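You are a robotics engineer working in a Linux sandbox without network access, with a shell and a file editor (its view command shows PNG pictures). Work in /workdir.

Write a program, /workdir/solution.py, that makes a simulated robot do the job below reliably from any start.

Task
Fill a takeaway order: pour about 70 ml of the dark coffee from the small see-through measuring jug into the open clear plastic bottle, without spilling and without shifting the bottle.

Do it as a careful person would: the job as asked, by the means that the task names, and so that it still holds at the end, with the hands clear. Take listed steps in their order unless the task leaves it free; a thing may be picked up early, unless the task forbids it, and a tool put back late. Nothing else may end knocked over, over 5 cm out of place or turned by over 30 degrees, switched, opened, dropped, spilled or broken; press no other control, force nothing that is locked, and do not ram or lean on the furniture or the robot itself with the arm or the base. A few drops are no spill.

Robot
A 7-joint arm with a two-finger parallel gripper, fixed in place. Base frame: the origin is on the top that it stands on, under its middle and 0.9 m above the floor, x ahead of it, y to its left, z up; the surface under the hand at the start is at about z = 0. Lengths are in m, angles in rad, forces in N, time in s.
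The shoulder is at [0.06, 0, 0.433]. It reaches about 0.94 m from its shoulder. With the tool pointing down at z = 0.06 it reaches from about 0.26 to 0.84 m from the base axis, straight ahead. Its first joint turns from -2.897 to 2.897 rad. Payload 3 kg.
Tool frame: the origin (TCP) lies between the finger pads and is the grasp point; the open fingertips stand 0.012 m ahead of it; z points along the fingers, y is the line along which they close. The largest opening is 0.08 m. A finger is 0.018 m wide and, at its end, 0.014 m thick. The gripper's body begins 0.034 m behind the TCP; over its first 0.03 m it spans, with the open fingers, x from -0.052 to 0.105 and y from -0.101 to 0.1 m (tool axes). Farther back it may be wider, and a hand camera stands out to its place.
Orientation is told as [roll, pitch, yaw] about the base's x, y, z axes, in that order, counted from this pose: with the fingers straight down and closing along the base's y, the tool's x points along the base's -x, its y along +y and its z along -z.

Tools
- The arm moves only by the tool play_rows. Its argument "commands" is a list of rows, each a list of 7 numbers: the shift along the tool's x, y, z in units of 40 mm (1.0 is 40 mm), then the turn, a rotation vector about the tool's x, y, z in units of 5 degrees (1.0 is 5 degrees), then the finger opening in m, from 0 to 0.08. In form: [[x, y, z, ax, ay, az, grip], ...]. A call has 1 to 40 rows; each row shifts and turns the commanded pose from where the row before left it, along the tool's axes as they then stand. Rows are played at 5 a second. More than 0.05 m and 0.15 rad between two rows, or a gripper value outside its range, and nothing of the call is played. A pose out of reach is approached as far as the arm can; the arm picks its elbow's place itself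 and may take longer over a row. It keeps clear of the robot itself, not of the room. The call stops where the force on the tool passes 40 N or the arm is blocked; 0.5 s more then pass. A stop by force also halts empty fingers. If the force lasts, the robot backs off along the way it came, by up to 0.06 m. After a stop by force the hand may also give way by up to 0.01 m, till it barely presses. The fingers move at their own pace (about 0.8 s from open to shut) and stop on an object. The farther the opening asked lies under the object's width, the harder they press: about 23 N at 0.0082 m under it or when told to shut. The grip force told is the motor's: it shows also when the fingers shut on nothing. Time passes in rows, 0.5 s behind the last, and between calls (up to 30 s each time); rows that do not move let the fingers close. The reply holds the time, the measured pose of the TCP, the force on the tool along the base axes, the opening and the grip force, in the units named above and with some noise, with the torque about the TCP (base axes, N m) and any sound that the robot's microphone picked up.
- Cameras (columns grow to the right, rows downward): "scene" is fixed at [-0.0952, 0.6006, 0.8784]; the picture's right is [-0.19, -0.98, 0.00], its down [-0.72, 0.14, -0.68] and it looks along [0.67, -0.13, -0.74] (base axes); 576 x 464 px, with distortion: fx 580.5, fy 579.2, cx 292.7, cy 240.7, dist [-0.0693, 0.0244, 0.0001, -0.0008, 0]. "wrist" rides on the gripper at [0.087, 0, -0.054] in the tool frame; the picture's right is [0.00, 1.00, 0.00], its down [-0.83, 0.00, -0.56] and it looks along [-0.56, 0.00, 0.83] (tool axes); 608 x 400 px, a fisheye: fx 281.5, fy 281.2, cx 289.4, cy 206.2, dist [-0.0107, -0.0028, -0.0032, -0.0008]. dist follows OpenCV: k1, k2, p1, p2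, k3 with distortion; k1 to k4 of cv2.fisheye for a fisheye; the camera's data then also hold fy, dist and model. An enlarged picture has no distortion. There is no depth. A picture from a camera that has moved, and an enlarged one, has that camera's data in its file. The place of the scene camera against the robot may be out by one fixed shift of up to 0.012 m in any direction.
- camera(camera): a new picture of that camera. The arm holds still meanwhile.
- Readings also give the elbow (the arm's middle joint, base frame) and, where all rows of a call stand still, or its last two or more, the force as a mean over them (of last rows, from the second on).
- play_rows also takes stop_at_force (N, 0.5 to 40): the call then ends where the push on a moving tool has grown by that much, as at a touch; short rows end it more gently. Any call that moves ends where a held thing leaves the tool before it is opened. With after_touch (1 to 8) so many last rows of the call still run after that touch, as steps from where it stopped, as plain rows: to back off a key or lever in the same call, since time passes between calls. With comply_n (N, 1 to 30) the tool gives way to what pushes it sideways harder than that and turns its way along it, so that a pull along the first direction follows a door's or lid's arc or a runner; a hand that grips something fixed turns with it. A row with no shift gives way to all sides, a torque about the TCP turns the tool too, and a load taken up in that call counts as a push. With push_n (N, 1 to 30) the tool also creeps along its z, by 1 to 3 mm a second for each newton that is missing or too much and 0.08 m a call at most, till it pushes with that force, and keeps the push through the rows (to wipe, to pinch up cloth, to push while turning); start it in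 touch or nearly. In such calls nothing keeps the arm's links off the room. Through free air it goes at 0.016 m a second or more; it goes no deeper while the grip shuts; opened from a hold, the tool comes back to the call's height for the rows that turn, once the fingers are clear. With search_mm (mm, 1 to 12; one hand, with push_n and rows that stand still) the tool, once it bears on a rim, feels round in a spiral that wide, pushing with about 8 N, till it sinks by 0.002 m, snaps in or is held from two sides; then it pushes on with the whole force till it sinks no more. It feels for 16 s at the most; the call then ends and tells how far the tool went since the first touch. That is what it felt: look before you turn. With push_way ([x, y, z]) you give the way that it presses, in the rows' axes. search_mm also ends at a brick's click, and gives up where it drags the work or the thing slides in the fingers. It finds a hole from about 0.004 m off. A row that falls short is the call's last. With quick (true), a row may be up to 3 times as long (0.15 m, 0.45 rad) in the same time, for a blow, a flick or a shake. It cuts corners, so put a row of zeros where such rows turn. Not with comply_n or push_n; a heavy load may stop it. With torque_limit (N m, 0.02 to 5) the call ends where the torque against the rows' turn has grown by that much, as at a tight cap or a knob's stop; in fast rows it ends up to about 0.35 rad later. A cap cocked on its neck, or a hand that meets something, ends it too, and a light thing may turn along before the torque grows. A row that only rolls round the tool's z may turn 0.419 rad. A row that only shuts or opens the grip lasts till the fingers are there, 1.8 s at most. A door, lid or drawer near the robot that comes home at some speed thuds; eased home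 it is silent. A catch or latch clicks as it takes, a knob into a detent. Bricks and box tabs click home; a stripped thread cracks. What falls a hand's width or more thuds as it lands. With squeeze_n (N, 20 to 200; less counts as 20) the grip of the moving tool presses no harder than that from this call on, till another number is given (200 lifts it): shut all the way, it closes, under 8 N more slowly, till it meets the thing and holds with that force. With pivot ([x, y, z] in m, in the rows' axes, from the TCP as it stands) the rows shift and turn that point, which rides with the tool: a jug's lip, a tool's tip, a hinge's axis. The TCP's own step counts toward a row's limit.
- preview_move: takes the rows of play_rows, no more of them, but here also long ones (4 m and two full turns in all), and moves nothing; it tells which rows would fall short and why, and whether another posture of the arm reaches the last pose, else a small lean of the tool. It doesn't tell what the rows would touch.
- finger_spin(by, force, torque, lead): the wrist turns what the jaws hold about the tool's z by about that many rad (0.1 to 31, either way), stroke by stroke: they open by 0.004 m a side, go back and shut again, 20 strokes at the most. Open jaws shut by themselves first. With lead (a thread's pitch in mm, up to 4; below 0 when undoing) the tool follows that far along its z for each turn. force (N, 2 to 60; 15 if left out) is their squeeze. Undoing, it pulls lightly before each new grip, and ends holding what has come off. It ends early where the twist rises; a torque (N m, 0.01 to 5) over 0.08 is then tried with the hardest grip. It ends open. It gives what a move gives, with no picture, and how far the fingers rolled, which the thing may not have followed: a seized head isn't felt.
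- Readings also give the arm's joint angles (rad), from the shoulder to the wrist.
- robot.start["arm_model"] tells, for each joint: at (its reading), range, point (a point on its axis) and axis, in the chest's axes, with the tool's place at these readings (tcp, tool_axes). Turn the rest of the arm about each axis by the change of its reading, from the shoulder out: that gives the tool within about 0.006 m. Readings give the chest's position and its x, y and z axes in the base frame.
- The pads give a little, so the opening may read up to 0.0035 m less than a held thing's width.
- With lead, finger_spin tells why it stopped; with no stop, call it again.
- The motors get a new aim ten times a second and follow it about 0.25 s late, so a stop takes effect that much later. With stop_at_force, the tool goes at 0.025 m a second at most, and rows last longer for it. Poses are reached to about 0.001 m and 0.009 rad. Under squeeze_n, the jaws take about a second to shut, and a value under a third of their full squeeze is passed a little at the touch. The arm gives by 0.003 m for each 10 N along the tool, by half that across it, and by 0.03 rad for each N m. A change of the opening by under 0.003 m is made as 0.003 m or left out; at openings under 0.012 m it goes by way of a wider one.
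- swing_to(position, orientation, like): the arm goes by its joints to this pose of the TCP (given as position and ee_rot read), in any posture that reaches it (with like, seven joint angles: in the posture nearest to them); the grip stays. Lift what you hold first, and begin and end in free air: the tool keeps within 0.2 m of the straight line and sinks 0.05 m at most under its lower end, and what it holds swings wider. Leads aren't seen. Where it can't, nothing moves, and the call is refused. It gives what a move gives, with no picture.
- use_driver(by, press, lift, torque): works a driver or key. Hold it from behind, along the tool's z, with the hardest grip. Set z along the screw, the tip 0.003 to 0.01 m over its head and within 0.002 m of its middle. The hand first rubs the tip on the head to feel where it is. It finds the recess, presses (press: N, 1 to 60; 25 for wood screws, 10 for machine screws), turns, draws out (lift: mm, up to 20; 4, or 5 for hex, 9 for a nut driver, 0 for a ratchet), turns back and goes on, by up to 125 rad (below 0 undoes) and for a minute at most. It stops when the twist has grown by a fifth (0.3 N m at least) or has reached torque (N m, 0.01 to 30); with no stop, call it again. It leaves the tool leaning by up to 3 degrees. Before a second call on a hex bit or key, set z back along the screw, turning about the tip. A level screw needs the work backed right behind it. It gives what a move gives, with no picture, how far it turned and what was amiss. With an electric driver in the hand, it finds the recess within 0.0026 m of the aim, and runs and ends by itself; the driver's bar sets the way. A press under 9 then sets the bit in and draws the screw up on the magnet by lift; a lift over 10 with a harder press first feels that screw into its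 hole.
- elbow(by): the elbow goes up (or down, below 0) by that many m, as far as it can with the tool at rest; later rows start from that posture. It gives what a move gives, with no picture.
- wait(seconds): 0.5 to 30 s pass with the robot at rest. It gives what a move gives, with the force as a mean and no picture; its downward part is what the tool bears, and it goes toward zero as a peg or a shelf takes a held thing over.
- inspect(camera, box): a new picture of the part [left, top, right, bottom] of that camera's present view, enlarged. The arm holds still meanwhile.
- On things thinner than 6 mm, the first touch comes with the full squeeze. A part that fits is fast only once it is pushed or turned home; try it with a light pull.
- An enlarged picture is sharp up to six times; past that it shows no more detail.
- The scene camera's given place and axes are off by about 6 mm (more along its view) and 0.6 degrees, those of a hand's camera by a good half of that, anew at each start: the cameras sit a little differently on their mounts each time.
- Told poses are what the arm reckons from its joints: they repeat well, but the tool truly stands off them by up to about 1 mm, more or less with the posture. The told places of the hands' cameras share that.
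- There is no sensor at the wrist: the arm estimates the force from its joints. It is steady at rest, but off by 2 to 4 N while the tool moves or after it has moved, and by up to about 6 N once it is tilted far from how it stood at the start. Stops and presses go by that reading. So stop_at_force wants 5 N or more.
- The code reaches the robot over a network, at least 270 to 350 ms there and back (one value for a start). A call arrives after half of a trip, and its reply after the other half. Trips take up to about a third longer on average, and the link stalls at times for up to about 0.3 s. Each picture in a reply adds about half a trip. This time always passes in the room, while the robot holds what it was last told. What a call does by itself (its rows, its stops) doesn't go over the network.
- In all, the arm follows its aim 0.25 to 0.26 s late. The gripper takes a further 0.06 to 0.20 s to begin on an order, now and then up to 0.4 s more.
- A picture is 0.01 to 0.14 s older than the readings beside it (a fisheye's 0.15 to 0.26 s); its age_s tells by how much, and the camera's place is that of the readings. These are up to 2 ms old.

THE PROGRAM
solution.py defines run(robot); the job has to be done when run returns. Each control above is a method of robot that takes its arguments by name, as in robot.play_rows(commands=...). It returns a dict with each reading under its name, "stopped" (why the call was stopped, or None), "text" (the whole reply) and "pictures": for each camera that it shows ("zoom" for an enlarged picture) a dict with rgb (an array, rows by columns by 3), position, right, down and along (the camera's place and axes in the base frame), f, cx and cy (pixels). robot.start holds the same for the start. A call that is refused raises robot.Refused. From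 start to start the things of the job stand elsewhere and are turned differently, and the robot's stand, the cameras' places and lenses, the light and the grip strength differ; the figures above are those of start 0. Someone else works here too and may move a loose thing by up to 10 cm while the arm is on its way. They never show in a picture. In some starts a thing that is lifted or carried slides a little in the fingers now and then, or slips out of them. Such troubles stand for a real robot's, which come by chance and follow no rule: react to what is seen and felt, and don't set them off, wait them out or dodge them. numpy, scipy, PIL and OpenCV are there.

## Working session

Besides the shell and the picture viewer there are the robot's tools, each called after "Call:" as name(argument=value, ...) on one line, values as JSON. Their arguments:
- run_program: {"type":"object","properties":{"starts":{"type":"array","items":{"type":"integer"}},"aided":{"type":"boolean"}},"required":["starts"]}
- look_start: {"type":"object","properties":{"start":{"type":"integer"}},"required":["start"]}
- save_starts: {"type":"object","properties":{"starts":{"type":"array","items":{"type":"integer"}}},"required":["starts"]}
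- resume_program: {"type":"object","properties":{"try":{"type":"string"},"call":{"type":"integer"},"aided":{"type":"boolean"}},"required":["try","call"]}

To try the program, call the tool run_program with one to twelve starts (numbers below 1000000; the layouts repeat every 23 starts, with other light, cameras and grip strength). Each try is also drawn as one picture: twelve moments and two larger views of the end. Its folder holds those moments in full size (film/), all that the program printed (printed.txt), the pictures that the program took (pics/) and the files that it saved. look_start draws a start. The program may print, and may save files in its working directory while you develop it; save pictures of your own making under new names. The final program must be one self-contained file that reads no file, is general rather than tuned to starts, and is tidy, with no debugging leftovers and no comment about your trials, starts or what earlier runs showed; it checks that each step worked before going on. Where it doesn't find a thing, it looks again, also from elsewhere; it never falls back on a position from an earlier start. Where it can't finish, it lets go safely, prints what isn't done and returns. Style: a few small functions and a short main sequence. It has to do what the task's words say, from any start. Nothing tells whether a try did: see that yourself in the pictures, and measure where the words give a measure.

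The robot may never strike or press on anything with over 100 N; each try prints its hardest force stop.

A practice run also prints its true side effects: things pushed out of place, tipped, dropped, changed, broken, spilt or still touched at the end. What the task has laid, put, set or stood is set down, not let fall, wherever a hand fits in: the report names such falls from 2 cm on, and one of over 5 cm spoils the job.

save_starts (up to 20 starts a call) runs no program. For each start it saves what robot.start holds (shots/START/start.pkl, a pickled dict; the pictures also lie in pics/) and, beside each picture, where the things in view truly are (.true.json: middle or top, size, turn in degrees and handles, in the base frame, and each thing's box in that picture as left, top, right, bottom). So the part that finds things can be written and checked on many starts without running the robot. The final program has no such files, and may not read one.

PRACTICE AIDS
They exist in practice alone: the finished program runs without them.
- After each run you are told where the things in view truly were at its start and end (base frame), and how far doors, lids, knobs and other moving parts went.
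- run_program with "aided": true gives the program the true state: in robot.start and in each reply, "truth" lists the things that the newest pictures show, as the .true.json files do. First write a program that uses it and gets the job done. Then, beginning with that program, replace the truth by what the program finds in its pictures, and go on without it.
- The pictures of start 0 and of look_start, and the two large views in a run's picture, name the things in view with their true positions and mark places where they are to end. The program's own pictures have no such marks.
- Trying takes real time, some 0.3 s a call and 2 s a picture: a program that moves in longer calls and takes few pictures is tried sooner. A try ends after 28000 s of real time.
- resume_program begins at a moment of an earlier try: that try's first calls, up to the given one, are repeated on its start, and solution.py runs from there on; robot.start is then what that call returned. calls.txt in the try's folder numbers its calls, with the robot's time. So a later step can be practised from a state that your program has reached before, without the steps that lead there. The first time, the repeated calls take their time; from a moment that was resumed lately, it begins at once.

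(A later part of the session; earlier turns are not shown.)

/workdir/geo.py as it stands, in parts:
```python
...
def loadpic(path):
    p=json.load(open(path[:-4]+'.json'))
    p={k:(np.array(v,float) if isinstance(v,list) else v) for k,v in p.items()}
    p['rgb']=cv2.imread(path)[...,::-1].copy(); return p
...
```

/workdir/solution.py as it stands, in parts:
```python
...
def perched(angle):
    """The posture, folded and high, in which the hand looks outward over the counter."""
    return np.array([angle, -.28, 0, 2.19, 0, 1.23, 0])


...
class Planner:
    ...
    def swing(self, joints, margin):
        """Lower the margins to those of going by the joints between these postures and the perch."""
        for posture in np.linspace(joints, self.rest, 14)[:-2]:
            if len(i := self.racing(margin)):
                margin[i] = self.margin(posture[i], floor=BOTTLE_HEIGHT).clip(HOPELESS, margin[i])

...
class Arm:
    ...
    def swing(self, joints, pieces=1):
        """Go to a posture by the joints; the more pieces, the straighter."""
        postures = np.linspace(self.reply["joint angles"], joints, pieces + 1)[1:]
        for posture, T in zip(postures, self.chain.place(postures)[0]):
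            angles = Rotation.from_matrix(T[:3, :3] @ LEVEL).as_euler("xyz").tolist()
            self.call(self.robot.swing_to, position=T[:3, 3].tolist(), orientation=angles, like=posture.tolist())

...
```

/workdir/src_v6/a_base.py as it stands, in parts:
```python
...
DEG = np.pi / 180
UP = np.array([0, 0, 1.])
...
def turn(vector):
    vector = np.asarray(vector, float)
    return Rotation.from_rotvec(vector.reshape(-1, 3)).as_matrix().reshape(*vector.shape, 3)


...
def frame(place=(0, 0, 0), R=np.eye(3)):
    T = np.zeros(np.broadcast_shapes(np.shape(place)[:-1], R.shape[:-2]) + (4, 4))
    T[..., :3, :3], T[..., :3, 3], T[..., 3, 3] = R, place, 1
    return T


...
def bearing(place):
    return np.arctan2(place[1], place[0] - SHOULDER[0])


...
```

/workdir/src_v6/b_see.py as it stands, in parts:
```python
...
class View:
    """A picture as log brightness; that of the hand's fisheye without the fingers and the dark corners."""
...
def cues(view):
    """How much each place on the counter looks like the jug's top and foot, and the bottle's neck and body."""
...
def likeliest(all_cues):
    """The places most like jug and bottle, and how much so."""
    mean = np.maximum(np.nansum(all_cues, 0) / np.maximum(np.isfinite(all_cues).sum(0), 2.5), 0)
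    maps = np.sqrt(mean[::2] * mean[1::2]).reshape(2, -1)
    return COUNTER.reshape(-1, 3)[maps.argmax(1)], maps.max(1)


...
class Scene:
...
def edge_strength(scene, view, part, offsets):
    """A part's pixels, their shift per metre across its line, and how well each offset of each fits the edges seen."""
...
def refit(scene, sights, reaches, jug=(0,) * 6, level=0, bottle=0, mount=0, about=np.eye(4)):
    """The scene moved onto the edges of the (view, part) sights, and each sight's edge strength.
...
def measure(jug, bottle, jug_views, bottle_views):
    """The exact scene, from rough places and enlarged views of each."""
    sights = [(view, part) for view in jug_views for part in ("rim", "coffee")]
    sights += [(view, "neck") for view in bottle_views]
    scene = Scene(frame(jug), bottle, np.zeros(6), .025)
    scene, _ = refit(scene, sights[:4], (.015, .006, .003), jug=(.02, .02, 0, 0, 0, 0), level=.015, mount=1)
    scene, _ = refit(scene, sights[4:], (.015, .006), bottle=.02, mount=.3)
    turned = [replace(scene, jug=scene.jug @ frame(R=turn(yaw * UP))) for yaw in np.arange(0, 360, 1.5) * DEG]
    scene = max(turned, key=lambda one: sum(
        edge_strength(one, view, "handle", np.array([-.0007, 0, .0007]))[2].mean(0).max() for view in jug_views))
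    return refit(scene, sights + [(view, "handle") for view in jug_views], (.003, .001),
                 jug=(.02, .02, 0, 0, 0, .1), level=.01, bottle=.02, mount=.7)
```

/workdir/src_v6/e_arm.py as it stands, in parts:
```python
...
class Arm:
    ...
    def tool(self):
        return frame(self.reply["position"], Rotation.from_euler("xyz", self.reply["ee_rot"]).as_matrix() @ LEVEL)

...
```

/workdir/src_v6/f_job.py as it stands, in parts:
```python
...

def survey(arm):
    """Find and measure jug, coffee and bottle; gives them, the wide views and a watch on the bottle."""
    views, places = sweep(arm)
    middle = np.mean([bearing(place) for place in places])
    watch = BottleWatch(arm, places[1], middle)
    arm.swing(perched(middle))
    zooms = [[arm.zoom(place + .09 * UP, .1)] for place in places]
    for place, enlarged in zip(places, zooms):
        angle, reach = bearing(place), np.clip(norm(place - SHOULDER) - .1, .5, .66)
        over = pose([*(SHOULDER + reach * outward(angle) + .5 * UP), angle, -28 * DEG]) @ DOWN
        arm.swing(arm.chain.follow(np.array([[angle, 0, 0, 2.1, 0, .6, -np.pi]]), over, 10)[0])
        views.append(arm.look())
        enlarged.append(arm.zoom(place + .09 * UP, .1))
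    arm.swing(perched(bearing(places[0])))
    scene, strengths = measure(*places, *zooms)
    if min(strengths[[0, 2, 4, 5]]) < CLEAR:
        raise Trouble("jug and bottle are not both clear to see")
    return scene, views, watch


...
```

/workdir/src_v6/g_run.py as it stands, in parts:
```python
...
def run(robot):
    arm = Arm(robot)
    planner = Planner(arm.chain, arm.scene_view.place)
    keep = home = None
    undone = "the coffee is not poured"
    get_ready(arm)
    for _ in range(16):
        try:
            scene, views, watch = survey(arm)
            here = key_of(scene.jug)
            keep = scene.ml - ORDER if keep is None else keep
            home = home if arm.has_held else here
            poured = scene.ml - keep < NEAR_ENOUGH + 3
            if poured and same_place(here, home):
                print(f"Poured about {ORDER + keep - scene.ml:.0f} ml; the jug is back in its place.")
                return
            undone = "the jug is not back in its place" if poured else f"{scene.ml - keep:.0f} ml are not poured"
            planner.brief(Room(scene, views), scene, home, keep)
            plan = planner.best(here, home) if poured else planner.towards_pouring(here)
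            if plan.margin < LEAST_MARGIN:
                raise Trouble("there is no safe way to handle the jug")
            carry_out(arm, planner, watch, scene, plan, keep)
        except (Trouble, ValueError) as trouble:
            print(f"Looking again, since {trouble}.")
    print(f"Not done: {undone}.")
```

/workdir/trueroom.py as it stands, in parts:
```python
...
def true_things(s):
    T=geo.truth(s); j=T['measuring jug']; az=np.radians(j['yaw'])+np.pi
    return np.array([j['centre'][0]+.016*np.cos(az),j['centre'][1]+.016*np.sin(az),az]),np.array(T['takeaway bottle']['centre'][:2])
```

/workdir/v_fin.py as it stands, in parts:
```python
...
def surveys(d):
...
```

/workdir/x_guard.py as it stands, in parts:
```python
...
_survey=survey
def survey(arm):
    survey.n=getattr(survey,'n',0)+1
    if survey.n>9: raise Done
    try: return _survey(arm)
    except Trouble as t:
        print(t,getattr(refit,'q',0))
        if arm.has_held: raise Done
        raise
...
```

```bash
cd /workdir; cat > t_meas.py <<'E'
from v_fin import *
from multiprocessing import Pool
def inputs(s):
    wide,a,b,c,e=s; w=wide[0]
    def tool_for(f):
        p=np.array(geo.loadpic(f)['position']); R=turn((bearing(p)-bearing(w.place))*UP)
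        return View(geo.loadpic(f),frame(p-R@w.tool[:3,:3]@CAM,R@w.tool[:3,:3]))
    places,_=likeliest([cues(v) for v in wide]); return places,[tool_for(a),c],[tool_for(b),e]
def one(d):
    places,jv,bv=inputs(surveys(d)[0]); tj,tb=true_things(int(d.split('start')[1])%23); out=[]
    for k in range(4):
        sc,q=measure(*places,jv,bv); row=[]
        sights=[(v,p) for v in jv for p in('rim','coffee')]+[(v,'neck') for v in bv]+[(v,'handle') for v in jv]
        for more in range(3):
            row.append([sc.ml,q[[0,2,4,5]].min(),q[:6].sum(),*(sc.jug[:2,3]-tj[:2])*1000,*(sc.bottle[:2]-tb)*1000,*sc.mount*1000])
            sc,q=refit(sc,sights,(.002,.001),jug=(.02,.02,0,0,0,.1),level=.01,bottle=.02,mount=.7)
        out.append(row)
    return d,np.array(out)
if __name__=='__main__':
    R=Pool(2).map(one,sorted(glob.glob('runs/040_*')+glob.glob('runs/046_*'))); pickle.dump(R,open('meas.pkl','wb')); np.set_printoptions(precision=1,linewidth=220)
    for d,o in R: print(d[9:],' | '.join('ml %.0f-%.0f q %.2f-%.2f'%(o[:,k,0].min(),o[:,k,0].max(),o[:,k,1].min(),o[:,k,1].max()) for k in range(3)),o[:,0,3:7].mean(0),o[:,2,3:7].mean(0),o[:,2,7:].mean(0))
E
time OMP_NUM_THREADS=1 python t_meas.py
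```

```text
start1006 ml 94-94 q 0.63-0.63 | ml 93-93 q 0.63-0.63 | ml 93-93 q 0.63-0.63 [-1.6 -0.4 -0.5 -0.2] [-1.7 -0.4 -0.5 -0.2] [ 1.9  1.4 -5.2  5.7 -1.4  7.5]
start1007 ml 101-102 q 0.55-0.55 | ml 101-101 q 0.55-0.55 | ml 101-101 q 0.55-0.55 [ 0.5 -0.2  0.4 -0.3] [ 0.4 -0.2  0.4 -0.2] [ 0.9 -0.2 -1.5 -0.7  3.  -3.5]
start1008 ml 97-97 q 0.63-0.63 | ml 97-97 q 0.63-0.63 | ml 97-97 q 0.63-0.63 [-1.6 -0.1 -0.6  0.3] [-1.6 -0.1 -0.6  0.3] [ 1.3 -1.   0.3 -4.8 -3.6 -4.4]
start1009 ml 96-97 q 0.61-0.61 | ml 96-97 q 0.61-0.61 | ml 96-96 q 0.61-0.61 [ 0.8 -0.2  1.7 -0.2] [ 0.8 -0.2  1.6 -0.1] [ 0.8 -0.4 -5.2  0.7 -2.2  1.4]
start1010 ml 103-104 q 0.58-0.58 | ml 103-103 q 0.58-0.58 | ml 103-103 q 0.57-0.58 [-0.3  0.9  0.9  0. ] [-0.4  0.9  1.   0. ] [-0.6 -0.3 -2.6 -6.  -1.   2.1]
start1011 ml 94-94 q 0.53-0.53 | ml 94-94 q 0.53-0.53 | ml 94-94 q 0.53-0.53 [-0.7 -0.7 -0.5  0. ] [-0.7 -0.7 -0.5  0. ] [ 3.6 -2.3 -6.1  3.9 -0.4 -4.2]
start1012 ml 117-117 q 0.56-0.56 | ml 117-117 q 0.56-0.56 | ml 117-117 q 0.56-0.56 [-1.   0.6 -0.5 -0. ] [-1.1  0.6 -0.5  0. ] [-4.9 -0.   2.8  7.5  7.7 -4.2]
start1013 ml 116-116 q 0.56-0.56 | ml 116-116 q 0.56-0.56 | ml 116-116 q 0.56-0.56 [1.5 0.4 2.3 0.3] [1.5 0.4 2.3 0.3] [ 1.  -1.1  1.4 -3.8 -1.1  7.9]
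start1014 ml 103-103 q 0.59-0.59 | ml 103-103 q 0.59-0.60 | ml 103-103 q 0.59-0.59 [0.6 0.7 1.2 1.2] [0.6 0.7 1.1 1.3] [ 4.   0.2  4.1  1.7 -2.  -4.7]
start1015 ml 91-92 q 0.54-0.54 | ml 91-91 q 0.54-0.54 | ml 91-91 q 0.54-0.54 [-0.4 -1.3  0.5 -1.5] [-0.4 -1.3  0.5 -1.5] [ 1.4 -4.5 -1.  -0.3  0.5  0.1]
start1016 ml 101-101 q 0.60-0.60 | ml 101-101 q 0.60-0.60 | ml 101-101 q 0.60-0.60 [-1.2  0.1 -1.1  1.3] [-1.2  0.1 -1.1  1.3] [-3.7 -1.6  3.8 -0.2  0.6 -7.4]
start1017 ml 112-112 q 0.50-0.50 | ml 112-112 q 0.50-0.50 | ml 112-112 q 0.50-0.50 [-1.4 -0.8 -0.1 -0.4] [-1.4 -0.8 -0.1 -0.4] [ 4.4 -2.  -4.2 -2.3  1.6  0.4]
start1018 ml 124-124 q 0.52-0.52 | ml 124-124 q 0.52-0.52 | ml 124-124 q 0.52-0.52 [0.4 0.1 0.7 0.3] [0.3 0.2 0.6 0.3] [ 3.   2.6 -5.   1.  -9.9  0.2]
start1019 ml 118-118 q 0.53-0.53 | ml 118-118 q 0.53-0.53 | ml 118-118 q 0.53-0.53 [-0.7 -0.  -0.5  0.3] [-0.7 -0.  -0.5  0.3] [-4.8  2.1  4.5 -1.6 -3.7  0.9]
start1020 ml 98-98 q 0.56-0.56 | ml 98-98 q 0.56-0.56 | ml 98-98 q 0.56-0.56 [ 0.3 -0.1  0.2 -0.2] [ 0.3 -0.1  0.2 -0.2] [ 1.3 -1.6 -3.  -4.7 -4.7  7.6]
start1021 ml 92-92 q 0.61-0.61 | ml 92-92 q 0.61-0.61 | ml 92-92 q 0.61-0.61 [-1.1 -0.7 -0.2 -0.7] [-1.1 -0.7 -0.2 -0.6] [ 2.  -2.2 -0.9  2.8 -0.8 -4.7]
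start1022 ml 109-109 q 0.58-0.58 | ml 109-109 q 0.58-0.58 | ml 109-109 q 0.58-0.58 [-0.  -0.4  0.7  0.4] [-0.  -0.4  0.7  0.4] [-1.8 -1.2  0.7  3.3 -1.4  4.6]
start1023 ml 129-130 q 0.52-0.54 | ml 130-130 q 0.54-0.54 | ml 130-130 q 0.54-0.54 [-0.7 -1.1  0.  -0.8] [-0.7 -1.1 -0.  -0.8] [ 5.1 -1.6 -1.5 -6.   0.8  0.2]
start1024 ml 119-119 q 0.58-0.58 | ml 119-119 q 0.58-0.58 | ml 119-119 q 0.58-0.58 [ 0.3 -0.8  0.4 -1.1] [ 0.3 -0.9  0.4 -1. ] [-2.8  0.6  2.8  6.5 -0.8 -6.3]
start1025 ml 113-113 q 0.62-0.62 | ml 113-113 q 0.61-0.62 | ml 113-113 q 0.62-0.62 [-1.3 -0.4 -1.2  0.3] [-1.3 -0.4 -1.2  0.3] [ 4.  -3.8 -9.  -2.  -5.4  4.4]
start1026 ml 127-127 q 0.56-0.56 | ml 127-127 q 0.56-0.56 | ml 127-127 q 0.56-0.56 [-0.8  0.1 -0.4 -0.1] [-0.8  0.1 -0.4 -0.1] [-0.7 -4.   0.6 -4.4  1.3 -5.6]
start1027 ml 108-112 q 0.40-0.44 | ml 114-114 q 0.50-0.50 | ml 114-114 q 0.50-0.50 [ 0.1 -3.6  1.7 -2.6] [-0.1 -3.6  1.5 -2.9] [ 0.8  3.7 -2.4 -7.7 -3.  -3.3]
start1028 ml 122-122 q 0.49-0.49 | ml 122-122 q 0.49-0.49 | ml 122-122 q 0.49-0.49 [ 0.  -1.4  0.7 -0.7] [ 0.  -1.4  0.6 -0.7] [-7.8 -0.6  2.4 -3.3 -3.1 -2.4]
start1029 ml 122-122 q 0.57-0.57 | ml 122-122 q 0.57-0.57 | ml 122-122 q 0.57-0.57 [-0.4 -0.7  1.  -0.7] [-0.4 -0.7  0.9 -0.7] [-5.4 -2.6  3.4 -1.8  5.4  0.5]
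real	2m17.289s
user	4m22.709s
sys	0m3.926s
```

```bash
cd /workdir; cat > t_meas2.py <<'E'
from t_meas import *
def measure2(jug, bottle, jug_views, bottle_views):
    sights = [(view, part) for view in jug_views for part in ("rim", "coffee")]
    sights += [(view, "neck") for view in bottle_views]
    scene = Scene(frame(jug), bottle, np.zeros(6), .025)
    scene, _ = refit(scene, sights[:4], (.015, .006, .003), jug=(.02, .02, 0, 0, 0, 0), level=.015, mount=1)
    scene, _ = refit(scene, sights[4:], (.015, .006), bottle=.02, mount=.3)
    turned = [replace(scene, jug=scene.jug @ frame(R=turn(yaw * UP))) for yaw in np.arange(0, 360, 1.5) * DEG]
    scene = max(turned, key=lambda one: sum(
        edge_strength(one, view, "handle", np.array([-.0007, 0, .0007]))[2].mean(0).max() for view in jug_views))
    S=sights + [(view, "handle") for view in jug_views]; kw=dict(jug=(.02, .02, 0, 0, 0, .1), level=.01, bottle=.02)
    a=refit(scene,S,(.003,.001),mount=.7,**kw)
    return [a,refit(scene,S,(.003,.002,.001),mount=.7,**kw),refit(scene,S,(.003,.002,.001,.001),mount=1,**kw),refit(a[0],S,(.002,.001),mount=.7,**kw)]
def one(d):
    try: places,jv,bv=inputs(surveys(d)[0])
    except Exception as e: return d,None
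    tj,tb=true_things(int(d.split('start')[1])%23)
    return d,np.array([[[sc.ml,q[[0,2,4,5]].min(),q[:6].sum(),*(sc.jug[:2,3]-tj[:2])*1000,*(sc.bottle[:2]-tb)*1000] for sc,q in measure2(*places,jv,bv)] for k in range(2)])
if __name__=='__main__':
    D={int(d.split('start')[1]):d for d in sorted(glob.glob('runs/03[2-9]_*')+glob.glob('runs/04[056]_*'))}
    R=[r for r in Pool(2).map(one,D.values()) if r[1] is not None]; pickle.dump(R,open('meas.pkl','wb')); np.set_printoptions(precision=2,linewidth=220)
    A=np.array([o for _,o in R]); print(A.shape)
    print('min q',np.sort(A[...,1].reshape(-1,4),0)[:6].T); print('bottle err',np.sort(norm(A[...,5:],axis=-1).reshape(-1,4),0)[-10:].T,norm(A[...,5:],axis=-1).mean((0,1)))
    for d,o in R:
        if np.ptp(o[...,0])>1.5 or norm(o[...,5:],axis=-1).max()>2.2: print(d[5:],o[...,0].ravel().round(),o[...,1].ravel(),o[0,:,5:].ravel())
E
time OMP_NUM_THREADS=1 python t_meas2.py
```

```text
(43, 2, 4, 7)
min q [[0.42 0.42 0.49 0.49 0.5  0.5 ]
 [0.43 0.49 0.49 0.5  0.5  0.5 ]
 [0.49 0.49 0.49 0.5  0.5  0.5 ]
 [0.49 0.49 0.49 0.5  0.5  0.5 ]]
bottle err [[1.7  1.72 1.82 1.82 2.25 2.25 3.05 3.08 3.11 3.12]
 [1.71 1.71 1.82 1.82 2.25 2.25 3.12 3.16 3.26 3.27]
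 [1.68 1.68 1.77 1.78 2.26 2.26 3.06 3.06 3.27 3.29]
 [1.66 1.66 1.74 1.74 2.27 2.27 3.01 3.01 3.26 3.3 ]] [1.06 1.07 1.06 1.06]
036_start214 [122. 122. 122. 122. 122. 122. 122. 122.] [0.52 0.52 0.52 0.52 0.52 0.51 0.52 0.52] [-1.62  2.66 -1.62  2.66 -1.58  2.62 -1.55  2.58]
045_start1013 [116. 116. 116. 116. 116. 116. 116. 116.] [0.56 0.56 0.56 0.56 0.56 0.56 0.56 0.56] [2.22 0.37 2.22 0.37 2.23 0.38 2.24 0.37]
046_start1027 [108. 110. 113. 114. 108. 114. 114. 114.] [0.42 0.43 0.49 0.49 0.42 0.5  0.5  0.5 ] [ 1.73 -2.55  1.67 -2.69  1.51 -2.9   1.48 -2.9 ]
real	3m39.158s
user	6m23.824s
sys	0m6.686s
```

```bash
cd /workdir; python - <<'E'
def sub(path,a,b):
    s=open(path).read(); assert s.count(a)==1,(path,a,s.count(a)); open(path,'w').write(s.replace(a,b))
sub('src/b_see.py','''(.003, .001),
                 jug=(.02, .02, 0, 0, 0, .1), level=.01, bottle=.02, mount=.7)''','''(.003, .002, .001, .001),
                 jug=(.02, .02, 0, 0, 0, .1), level=.01, bottle=.02, mount=1)''')
sub('src/f_job.py','''def survey(arm):
    """Find and measure jug, coffee and bottle; gives them, the wide views and a watch on the bottle."""
''','''def survey(arm, aside):
    """Find and measure jug, coffee and bottle, from so far aside; gives them, the wide views and a bottle watch."""
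''')
sub('src/f_job.py','''    arm.swing(perched(middle))
''','''    arm.swing(perched(middle + aside))
''')
sub('src/g_run.py','''    for _ in range(16):
        try:
            scene, views, watch = survey(arm)
''','''    for aside in np.resize([0, -6 * DEG, 6 * DEG], 16):
        try:
            scene, views, watch = survey(arm, aside)
''')
sub('x_guard.py','def survey(arm):','def survey(arm,aside):'); sub('x_guard.py','_survey(arm)','_survey(arm,aside)')
E
awk 'length>120' src/*.py; ./mk.sh; cp solution.py final_v7.py; rm -rf src_v7; cp -r src src_v7
```

```text
1027 solution.py
```

Call:
run_program(starts=[1030,1031,1032,1033,1034,1035,1036,1037,1038,1039,1040,1041])

```text
start 1030: the program ran to its end; ended at 467 s after 244 calls; force stops 0; side effects: none; picture: runs/050_start1030/film.png
truly, at the start (base frame, m): measuring jug middle [0.324, 0.536, 0.061], turned 35.0 degrees; takeaway bottle middle [0.478, 0.492, 0.084], turned 49.0 degrees; pastry brush middle [0.587, 0.243, 0.319], turned 12.0 degrees; butter lump middle [0.547, 0.179, 0.31], turned -90.0 degrees; steel dish middle [0.552, 0.202, 0.3], turned -90.0 degrees; waffle iron lid middle [0.361, 0.182, 0.227], turned to -0.0 degrees (shut 0.0, open 86.0); waffle iron middle [0.392, 0.182, 0.14], turned -90.0 degrees
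truly, at the end (base frame, m): measuring jug middle [0.328, 0.536, 0.061], turned 35.0 degrees; takeaway bottle middle [0.478, 0.492, 0.084], turned 49.0 degrees; waffle iron lid middle [0.361, 0.182, 0.227], turned to -0.0 degrees (shut 0.0, open 86.0); pastry brush middle [0.587, 0.243, 0.319], turned 12.0 degrees; steel dish middle [0.552, 0.202, 0.3], turned -90.0 degrees; butter lump middle [0.547, 0.179, 0.31], turned -90.0 degrees
truly, parts that move: waffle iron lid turns from 0 (shut) to 86 (open) degrees: -0 at the start, -0 to -0 on the way, -0 at the end; waffle heat dial turns from 0 (shut) to 210 (open) degrees: 0 at the start, 0 to 0 on the way, 0 at the end; top counter unit drawer slides from 0 (shut) to 475 (open) mm: 0 at the start, 0 to 0 on the way, 0 at the end
Poured about 64 ml; the jug is back in its place.

start 1031: the program ran to its end; ended at 472 s after 234 calls; force stops 0; side effects: none; picture: runs/050_start1031/film.png
truly, at the start (base frame, m): measuring jug middle [0.222, 0.565, 0.061], turned 18.0 degrees; takeaway bottle middle [0.527, 0.453, 0.084], turned 5.0 degrees; waffle iron lid middle [0.361, 0.132, 0.227], turned to -0.0 degrees (shut 0.0, open 86.0); pastry brush middle [0.587, 0.193, 0.319], turned 12.0 degrees; steel dish middle [0.552, 0.152, 0.3], turned -90.0 degrees; butter lump middle [0.547, 0.129, 0.31], turned -90.0 degrees; waffle heat dial middle [0.182, 0.231, 0.064], turned to 0.0 degrees (shut 0.0, open 210.0)
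truly, at the end (base frame, m): measuring jug middle [0.222, 0.566, 0.061], turned 19.0 degrees; takeaway bottle middle [0.527, 0.453, 0.084], turned 5.0 degrees
truly, parts that move: waffle iron lid turns from 0 (shut) to 86 (open) degrees: -0 at the start, -0 to -0 on the way, -0 at the end; waffle heat dial turns from 0 (shut) to 210 (open) degrees: 0 at the start, 0 to 0 on the way, 0 at the end; blender hood turns from 0 (shut) to 98 (open) degrees: -0 at the start, -0 to -0 on the way, -0 at the end; blender speed dial turns from 0 (shut) to 120 (open) degrees: 0 at the start, 0 to 0 on the way, 0 at the end; frothing disc turns from 0 (shut) to 360 (open) degrees: 0 at the start, 0 to 0 on the way, 0 at the end; drive coupling turns from 0 (shut) to 360 (open) degrees: 0 at the start, 0 to 0 on the way, 0 at the end
Poured about 68 ml; the jug is back in its place.

start 1032: the program ran to its end; ended at 455 s after 228 calls; force stops 0; side effects: none; picture: runs/050_start1032/film.png
truly, at the start (base frame, m): measuring jug middle [0.174, 0.49, 0.061], turned -61.0 degrees; takeaway bottle middle [0.194, 0.802, 0.084], turned 21.0 degrees
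truly, at the end (base frame, m): measuring jug middle [0.178, 0.494, 0.061], turned -54.0 degrees; takeaway bottle middle [0.194, 0.802, 0.084], turned 21.0 degrees; waffle iron lid middle [0.361, 0.182, 0.227], turned to -0.0 degrees (shut 0.0, open 86.0)
truly, parts that move: waffle iron lid turns from 0 (shut) to 86 (open) degrees: -0 at the start, -0 to -0 on the way, -0 at the end; blender hood turns from 0 (shut) to 98 (open) degrees: -0 at the start, -0 to -0 on the way, -0 at the end; waffle heat dial turns from 0 (shut) to 210 (open) degrees: 0 at the start, 0 to 0 on the way, 0 at the end; blender speed dial turns from 0 (shut) to 120 (open) degrees: 0 at the start, 0 to 0 on the way, 0 at the end; pulse key slides from 0 (shut) to 2 (open) mm: -0 at the start, -0 to -0 on the way, -0 at the end; frothing disc turns from 0 (shut) to 360 (open) degrees: 0 at the start, 0 to 0 on the way, 0 at the end; drive coupling turns from 0 (shut) to 360 (open) degrees: 0 at the start, 0 to 0 on the way, 0 at the end
Looking again, since the jug has slipped in the fingers.
Poured about 65 ml; the jug is back in its place.

start 1033: the program ran to its end; ended at 236 s after 122 calls; force stops 0; side effects: none; picture: runs/050_start1033/film.png
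truly, at the start (base frame, m): measuring jug middle [0.195, 0.493, 0.061], turned -140.0 degrees; takeaway bottle middle [0.195, 0.663, 0.084], turned 0.0 degrees; butter lump middle [0.547, 0.179, 0.31], turned -90.0 degrees; steel dish middle [0.552, 0.202, 0.3], turned -90.0 degrees; pastry brush middle [0.587, 0.243, 0.319], turned 12.0 degrees; waffle iron lid middle [0.361, 0.182, 0.227], turned to -0.0 degrees (shut 0.0, open 86.0); waffle iron middle [0.392, 0.182, 0.14], turned -90.0 degrees
truly, at the end (base frame, m): measuring jug middle [0.194, 0.493, 0.061], turned -140.0 degrees; takeaway bottle middle [0.195, 0.663, 0.084], turned 0.0 degrees; waffle iron lid middle [0.361, 0.182, 0.227], turned to -0.0 degrees (shut 0.0, open 86.0)
truly, parts that move: waffle iron lid turns from 0 (shut) to 86 (open) degrees: -0 at the start, -0 to -0 on the way, -0 at the end; waffle heat dial turns from 0 (shut) to 210 (open) degrees: 0 at the start, 0 to 0 on the way, 0 at the end; blender speed dial turns from 0 (shut) to 120 (open) degrees: 0 at the start, 0 to 0 on the way, 0 at the end; pulse key slides from 0 (shut) to 2 (open) mm: -0 at the start, -0 to -0 on the way, -0 at the end; frothing disc turns from 0 (shut) to 360 (open) degrees: 0 at the start, 0 to 0 on the way, 0 at the end; blender hood turns from 0 (shut) to 98 (open) degrees: -0 at the start, -0 to -0 on the way, -0 at the end
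Poured about 72 ml; the jug is back in its place.

start 1034: the program ran to its end; ended at 490 s after 258 calls; force stops 0; side effects: none; picture: runs/050_start1034/film.png
truly, at the start (base frame, m): measuring jug middle [0.201, 0.541, 0.061], turned 36.0 degrees; takeaway bottle middle [0.594, 0.58, 0.084], turned 95.0 degrees
truly, at the end (base frame, m): measuring jug middle [0.198, 0.539, 0.061], turned 36.0 degrees; takeaway bottle middle [0.594, 0.58, 0.084], turned 95.0 degrees
truly, parts that move: waffle iron lid turns from 0 (shut) to 86 (open) degrees: -0 at the start, -0 to -0 on the way, -0 at the end; blender hood turns from 0 (shut) to 98 (open) degrees: -0 at the start, -0 to -0 on the way, -0 at the end; blender speed dial turns from 0 (shut) to 120 (open) degrees: 0 at the start, 0 to 0 on the way, 0 at the end; frothing disc turns from 0 (shut) to 360 (open) degrees: 0 at the start, 0 to 0 on the way, 0 at the end; waffle heat dial turns from 0 (shut) to 210 (open) degrees: 0 at the start, 0 to 0 on the way, 0 at the end; drive coupling turns from 0 (shut) to 360 (open) degrees: 0 at the start, 0 to 0 on the way, 0 at the end
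Poured about 67 ml; the jug is back in its place.

start 1035: the program ran to its end; ended at 442 s after 237 calls; force stops 0; side effects: none; picture: runs/050_start1035/film.png
truly, at the start (base frame, m): measuring jug middle [0.397, 0.777, 0.061], turned 177.0 degrees; takeaway bottle middle [0.515, 0.65, 0.084], turned -141.0 degrees; waffle iron lid middle [0.361, 0.232, 0.227], turned to -0.0 degrees (shut 0.0, open 86.0); pastry brush middle [0.587, 0.293, 0.319], turned 12.0 degrees; steel dish middle [0.552, 0.252, 0.3], turned -90.0 degrees; butter lump middle [0.547, 0.229, 0.31], turned -90.0 degrees
truly, at the end (base frame, m): measuring jug middle [0.398, 0.777, 0.061], turned 177.0 degrees; takeaway bottle middle [0.515, 0.65, 0.084], turned -141.0 degrees; waffle iron lid middle [0.361, 0.232, 0.227], turned to -0.0 degrees (shut 0.0, open 86.0); pastry brush middle [0.587, 0.293, 0.319], turned 12.0 degrees; steel dish middle [0.552, 0.252, 0.3], turned -90.0 degrees; butter lump middle [0.547, 0.229, 0.31], turned -90.0 degrees
truly, parts that move: waffle iron lid turns from 0 (shut) to 86 (open) degrees: -0 at the start, -0 to -0 on the way, -0 at the end; blender hood turns from 0 (shut) to 98 (open) degrees: -0 at the start, -0 to -0 on the way, -0 at the end; blender speed dial turns from 0 (shut) to 120 (open) degrees: 0 at the start, 0 to 0 on the way, 0 at the end; frothing disc turns from 0 (shut) to 360 (open) degrees: 0 at the start, 0 to 0 on the way, 0 at the end; drive coupling turns from 0 (shut) to 360 (open) degrees: 0 at the start, 0 to 0 on the way, 0 at the end; waffle heat dial turns from 0 (shut) to 210 (open) degrees: 0 at the start, 0 to 0 on the way, 0 at the end; pulse key slides from 0 (shut) to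 2 (open) mm: -0 at the start, -0 to -0 on the way, -0 at the end
Poured about 61 ml; the jug is back in its place.

start 1036: the program ran to its end; ended at 212 s after 113 calls; force stops 0; side effects: none; picture: runs/050_start1036/film.png
truly, at the start (base frame, m): measuring jug middle [0.366, 0.607, 0.061], turned 106.0 degrees; takeaway bottle middle [0.288, 0.738, 0.084], turned -118.0 degrees; waffle iron lid middle [0.361, 0.232, 0.227], turned to -0.0 degrees (shut 0.0, open 86.0); waffle heat dial middle [0.182, 0.331, 0.064], turned to 0.0 degrees (shut 0.0, open 210.0)
truly, at the end (base frame, m): measuring jug middle [0.365, 0.607, 0.061], turned 108.0 degrees; takeaway bottle middle [0.288, 0.738, 0.084], turned -118.0 degrees; waffle iron lid middle [0.361, 0.232, 0.227], turned to -0.0 degrees (shut 0.0, open 86.0); pastry brush middle [0.587, 0.293, 0.319], turned 12.0 degrees; butter lump middle [0.547, 0.229, 0.31], turned -90.0 degrees; steel dish middle [0.552, 0.252, 0.3], turned -90.0 degrees
truly, parts that move: waffle iron lid turns from 0 (shut) to 86 (open) degrees: -0 at the start, -0 to -0 on the way, -0 at the end; waffle heat dial turns from 0 (shut) to 210 (open) degrees: 0 at the start, 0 to 0 on the way, 0 at the end; blender speed dial turns from 0 (shut) to 120 (open) degrees: 0 at the start, 0 to 0 on the way, 0 at the end; blender hood turns from 0 (shut) to 98 (open) degrees: -0 at the start, -0 to -0 on the way, -0 at the end; frothing disc turns from 0 (shut) to 360 (open) degrees: 0 at the start, 0 to 0 on the way, 0 at the end; pulse key slides from 0 (shut) to 2 (open) mm: -0 at the start, -0 to -0 on the way, -0 at the end
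Poured about 68 ml; the jug is back in its place.

start 1037: the program ran to its end; ended at 225 s after 127 calls; force stops 0; side effects: none; picture: runs/050_start1037/film.png
truly, at the start (base frame, m): measuring jug middle [0.295, 0.52, 0.061], turned 3.0 degrees; takeaway bottle middle [0.226, 0.766, 0.084], turned -88.0 degrees; waffle iron lid middle [0.361, 0.182, 0.227], turned to -0.0 degrees (shut 0.0, open 86.0); butter lump middle [0.547, 0.179, 0.31], turned -90.0 degrees; steel dish middle [0.552, 0.202, 0.3], turned -90.0 degrees; pastry brush middle [0.587, 0.243, 0.319], turned 12.0 degrees; waffle iron middle [0.392, 0.182, 0.14], turned -90.0 degrees; waffle heat dial middle [0.182, 0.281, 0.064], turned to 0.0 degrees (shut 0.0, open 210.0)
truly, at the end (base frame, m): measuring jug middle [0.294, 0.52, 0.061], turned 3.0 degrees; takeaway bottle middle [0.226, 0.766, 0.084], turned -88.0 degrees; waffle iron lid middle [0.361, 0.182, 0.227], turned to -0.0 degrees (shut 0.0, open 86.0); pastry brush middle [0.587, 0.243, 0.319], turned 12.0 degrees; steel dish middle [0.552, 0.202, 0.3], turned -90.0 degrees; butter lump middle [0.547, 0.179, 0.31], turned -90.0 degrees
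truly, parts that move: waffle iron lid turns from 0 (shut) to 86 (open) degrees: -0 at the start, -0 to -0 on the way, -0 at the end; waffle heat dial turns from 0 (shut) to 210 (open) degrees: 0 at the start, 0 to 0 on the way, 0 at the end; blender hood turns from 0 (shut) to 98 (open) degrees: -0 at the start, -0 to -0 on the way, -0 at the end; blender speed dial turns from 0 (shut) to 120 (open) degrees: 0 at the start, 0 to 0 on the way, 0 at the end; drive coupling turns from 0 (shut) to 360 (open) degrees: 0 at the start, 0 to 0 on the way, 0 at the end; frothing disc turns from 0 (shut) to 360 (open) degrees: 0 at the start, 0 to 0 on the way, 0 at the end; pulse key slides from 0 (shut) to 2 (open) mm: -0 at the start, -0 to -0 on the way, -0 at the end
Poured about 63 ml; the jug is back in its place.

start 1038: the program ran to its end; ended at 770 s after 410 calls; force stops 0; side effects: none; picture: runs/050_start1038/film.png
truly, at the start (base frame, m): measuring jug middle [0.469, 0.433, 0.061], turned -128.0 degrees; takeaway bottle middle [0.216, 0.604, 0.084], turned 180.0 degrees
truly, at the end (base frame, m): measuring jug middle [0.469, 0.432, 0.061], turned -128.0 degrees; takeaway bottle middle [0.216, 0.604, 0.084], turned 180.0 degrees; pastry brush middle [0.587, 0.193, 0.319], turned 12.0 degrees; steel dish middle [0.552, 0.152, 0.3], turned -90.0 degrees; butter lump middle [0.547, 0.129, 0.31], turned -90.0 degrees; waffle iron lid middle [0.361, 0.132, 0.227], turned to -0.0 degrees (shut 0.0, open 86.0); waffle iron middle [0.392, 0.132, 0.14], turned -90.0 degrees
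truly, parts that move: waffle iron lid turns from 0 (shut) to 86 (open) degrees: -0 at the start, -0 to -0 on the way, -0 at the end; waffle heat dial turns from 0 (shut) to 210 (open) degrees: 0 at the start, 0 to 0 on the way, 0 at the end; blender hood turns from 0 (shut) to 98 (open) degrees: -0 at the start, -0 to -0 on the way, -0 at the end; blender speed dial turns from 0 (shut) to 120 (open) degrees: 0 at the start, 0 to 0 on the way, 0 at the end; frothing disc turns from 0 (shut) to 360 (open) degrees: 0 at the start, 0 to 0 on the way, 0 at the end; pulse key slides from 0 (shut) to 2 (open) mm: -0 at the start, -0 to -0 on the way, -0 at the end; drive coupling turns from 0 (shut) to 360 (open) degrees: 0 at the start, 0 to 0 on the way, 0 at the end
Looking again, since the jug has slipped in the fingers.
Looking again, since the jug has slipped in the fingers.
Looking again, since a move was stopped: stopped in row 7: the held thing left the tool; the commanded pose is now the measured one.
Poured about 64 ml; the jug is back in its place.

start 1039: the program ran to its end; ended at 217 s after 119 calls; force stops 0; side effects: none; picture: runs/050_start1039/film.png
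truly, at the start (base frame, m): measuring jug middle [0.189, 0.581, 0.061], turned 133.0 degrees; takeaway bottle middle [0.443, 0.538, 0.084], turned 73.0 degrees; pastry brush middle [0.587, 0.243, 0.319], turned 12.0 degrees; steel dish middle [0.552, 0.202, 0.3], turned -90.0 degrees; butter lump middle [0.547, 0.179, 0.31], turned -90.0 degrees; waffle iron lid middle [0.361, 0.182, 0.227], turned to -0.0 degrees (shut 0.0, open 86.0); waffle iron middle [0.392, 0.182, 0.14], turned -90.0 degrees; waffle heat dial middle [0.182, 0.281, 0.064], turned to 0.0 degrees (shut 0.0, open 210.0)
truly, at the end (base frame, m): measuring jug middle [0.189, 0.581, 0.061], turned 134.0 degrees; takeaway bottle middle [0.443, 0.538, 0.084], turned 73.0 degrees; waffle iron lid middle [0.361, 0.182, 0.227], turned to -0.0 degrees (shut 0.0, open 86.0)
truly, parts that move: waffle iron lid turns from 0 (shut) to 86 (open) degrees: -0 at the start, -0 to -0 on the way, -0 at the end; waffle heat dial turns from 0 (shut) to 210 (open) degrees: 0 at the start, 0 to 0 on the way, 0 at the end; blender speed dial turns from 0 (shut) to 120 (open) degrees: 0 at the start, 0 to 0 on the way, 0 at the end
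Poured about 67 ml; the jug is back in its place.

start 1040: the program ran to its end; ended at 215 s after 116 calls; force stops 0; side effects: none; picture: runs/050_start1040/film.png
truly, at the start (base frame, m): measuring jug middle [0.472, 0.464, 0.061], turned 70.0 degrees; takeaway bottle middle [0.186, 0.7, 0.084], turned 22.0 degrees
truly, at the end (base frame, m): measuring jug middle [0.471, 0.465, 0.061], turned 72.0 degrees; takeaway bottle middle [0.186, 0.7, 0.084], turned 22.0 degrees; pastry brush middle [0.587, 0.243, 0.319], turned 12.0 degrees; butter lump middle [0.547, 0.179, 0.31], turned -90.0 degrees; steel dish middle [0.552, 0.202, 0.3], turned -90.0 degrees; waffle iron lid middle [0.361, 0.182, 0.227], turned to -0.0 degrees (shut 0.0, open 86.0); waffle iron middle [0.392, 0.182, 0.14], turned -90.0 degrees
truly, parts that move: waffle iron lid turns from 0 (shut) to 86 (open) degrees: -0 at the start, -0 to -0 on the way, -0 at the end; waffle heat dial turns from 0 (shut) to 210 (open) degrees: 0 at the start, 0 to 0 on the way, 0 at the end; frothing disc turns from 0 (shut) to 360 (open) degrees: 0 at the start, 0 to 0 on the way, 0 at the end; drive coupling turns from 0 (shut) to 360 (open) degrees: 0 at the start, 0 to 0 on the way, 0 at the end; blender hood turns from 0 (shut) to 98 (open) degrees: -0 at the start, -0 to -0 on the way, -0 at the end
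Poured about 66 ml; the jug is back in its place.

start 1041: the program ran to its end; ended at 263 s after 131 calls; force stops 0; side effects: none; picture: runs/050_start1041/film.png
truly, at the start (base frame, m): measuring jug middle [0.343, 0.626, 0.061], turned -173.0 degrees; takeaway bottle middle [0.446, 0.771, 0.084], turned -170.0 degrees; pastry brush middle [0.587, 0.193, 0.319], turned 12.0 degrees; butter lump middle [0.547, 0.129, 0.31], turned -90.0 degrees; steel dish middle [0.552, 0.152, 0.3], turned -90.0 degrees; waffle iron lid middle [0.361, 0.132, 0.227], turned to -0.0 degrees (shut 0.0, open 86.0); waffle iron middle [0.392, 0.132, 0.14], turned -90.0 degrees; waffle heat dial middle [0.182, 0.231, 0.064], turned to 0.0 degrees (shut 0.0, open 210.0)
truly, at the end (base frame, m): measuring jug middle [0.341, 0.627, 0.061], turned -173.0 degrees; takeaway bottle middle [0.446, 0.771, 0.084], turned -170.0 degrees; waffle iron lid middle [0.361, 0.132, 0.227], turned to -0.0 degrees (shut 0.0, open 86.0); pastry brush middle [0.587, 0.193, 0.319], turned 12.0 degrees; steel dish middle [0.552, 0.152, 0.3], turned -90.0 degrees
truly, parts that move: waffle iron lid turns from 0 (shut) to 86 (open) degrees: -0 at the start, -0 to -0 on the way, -0 at the end; waffle heat dial turns from 0 (shut) to 210 (open) degrees: 0 at the start, 0 to 0 on the way, 0 at the end; blender hood turns from 0 (shut) to 98 (open) degrees: -0 at the start, -0 to -0 on the way, -0 at the end; blender speed dial turns from 0 (shut) to 120 (open) degrees: 0 at the start, 0 to 0 on the way, 0 at the end; frothing disc turns from 0 (shut) to 360 (open) degrees: 0 at the start, 0 to 0 on the way, 0 at the end; pulse key slides from 0 (shut) to 2 (open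) mm: -0 at the start, -0 to -0 on the way, -0 at the end; drive coupling turns from 0 (shut) to 360 (open) degrees: 0 at the start, 0 to 0 on the way, 0 at the end
Poured about 64 ml; the jug is back in its place.
```

```bash
cd /workdir; OMP_NUM_THREADS=1 python v_fin.py runs/050_start*
```

```text
050_start1030 jug 97 -> 33 = 64 ml;  bottle level 30.0 mm = 68 ml (edge 0.092)
050_start1031 jug 100 -> 32 = 68 ml;  bottle level 31.8 mm = 73 ml (edge 0.086)
050_start1032 jug 124 -> 58 = 65 ml;  bottle level 27.8 mm = 62 ml (edge 0.092)
050_start1033 jug 92 -> 21 = 72 ml;  bottle level 33.5 mm = 77 ml (edge 0.094)
050_start1034 jug 110 -> 44 = 67 ml;  bottle level 30.0 mm = 68 ml (edge 0.098)
050_start1035 jug 117 -> 56 = 61 ml;  bottle level 27.5 mm = 62 ml (edge 0.094)
050_start1036 jug 124 -> 56 = 68 ml;  bottle level 31.3 mm = 71 ml (edge 0.095)
050_start1037 jug 110 -> 46 = 63 ml;  bottle level 28.8 mm = 65 ml (edge 0.098)
050_start1038 jug 129 -> 65 = 64 ml;  bottle level 30.3 mm = 69 ml (edge 0.089)
050_start1039 jug 119 -> 51 = 67 ml;  bottle level 30.3 mm = 69 ml (edge 0.091)
050_start1040 jug 131 -> 65 = 66 ml;  bottle level 30.5 mm = 69 ml (edge 0.099)
050_start1041 jug 122 -> 58 = 64 ml;  bottle level 29.8 mm = 67 ml (edge 0.095)
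```

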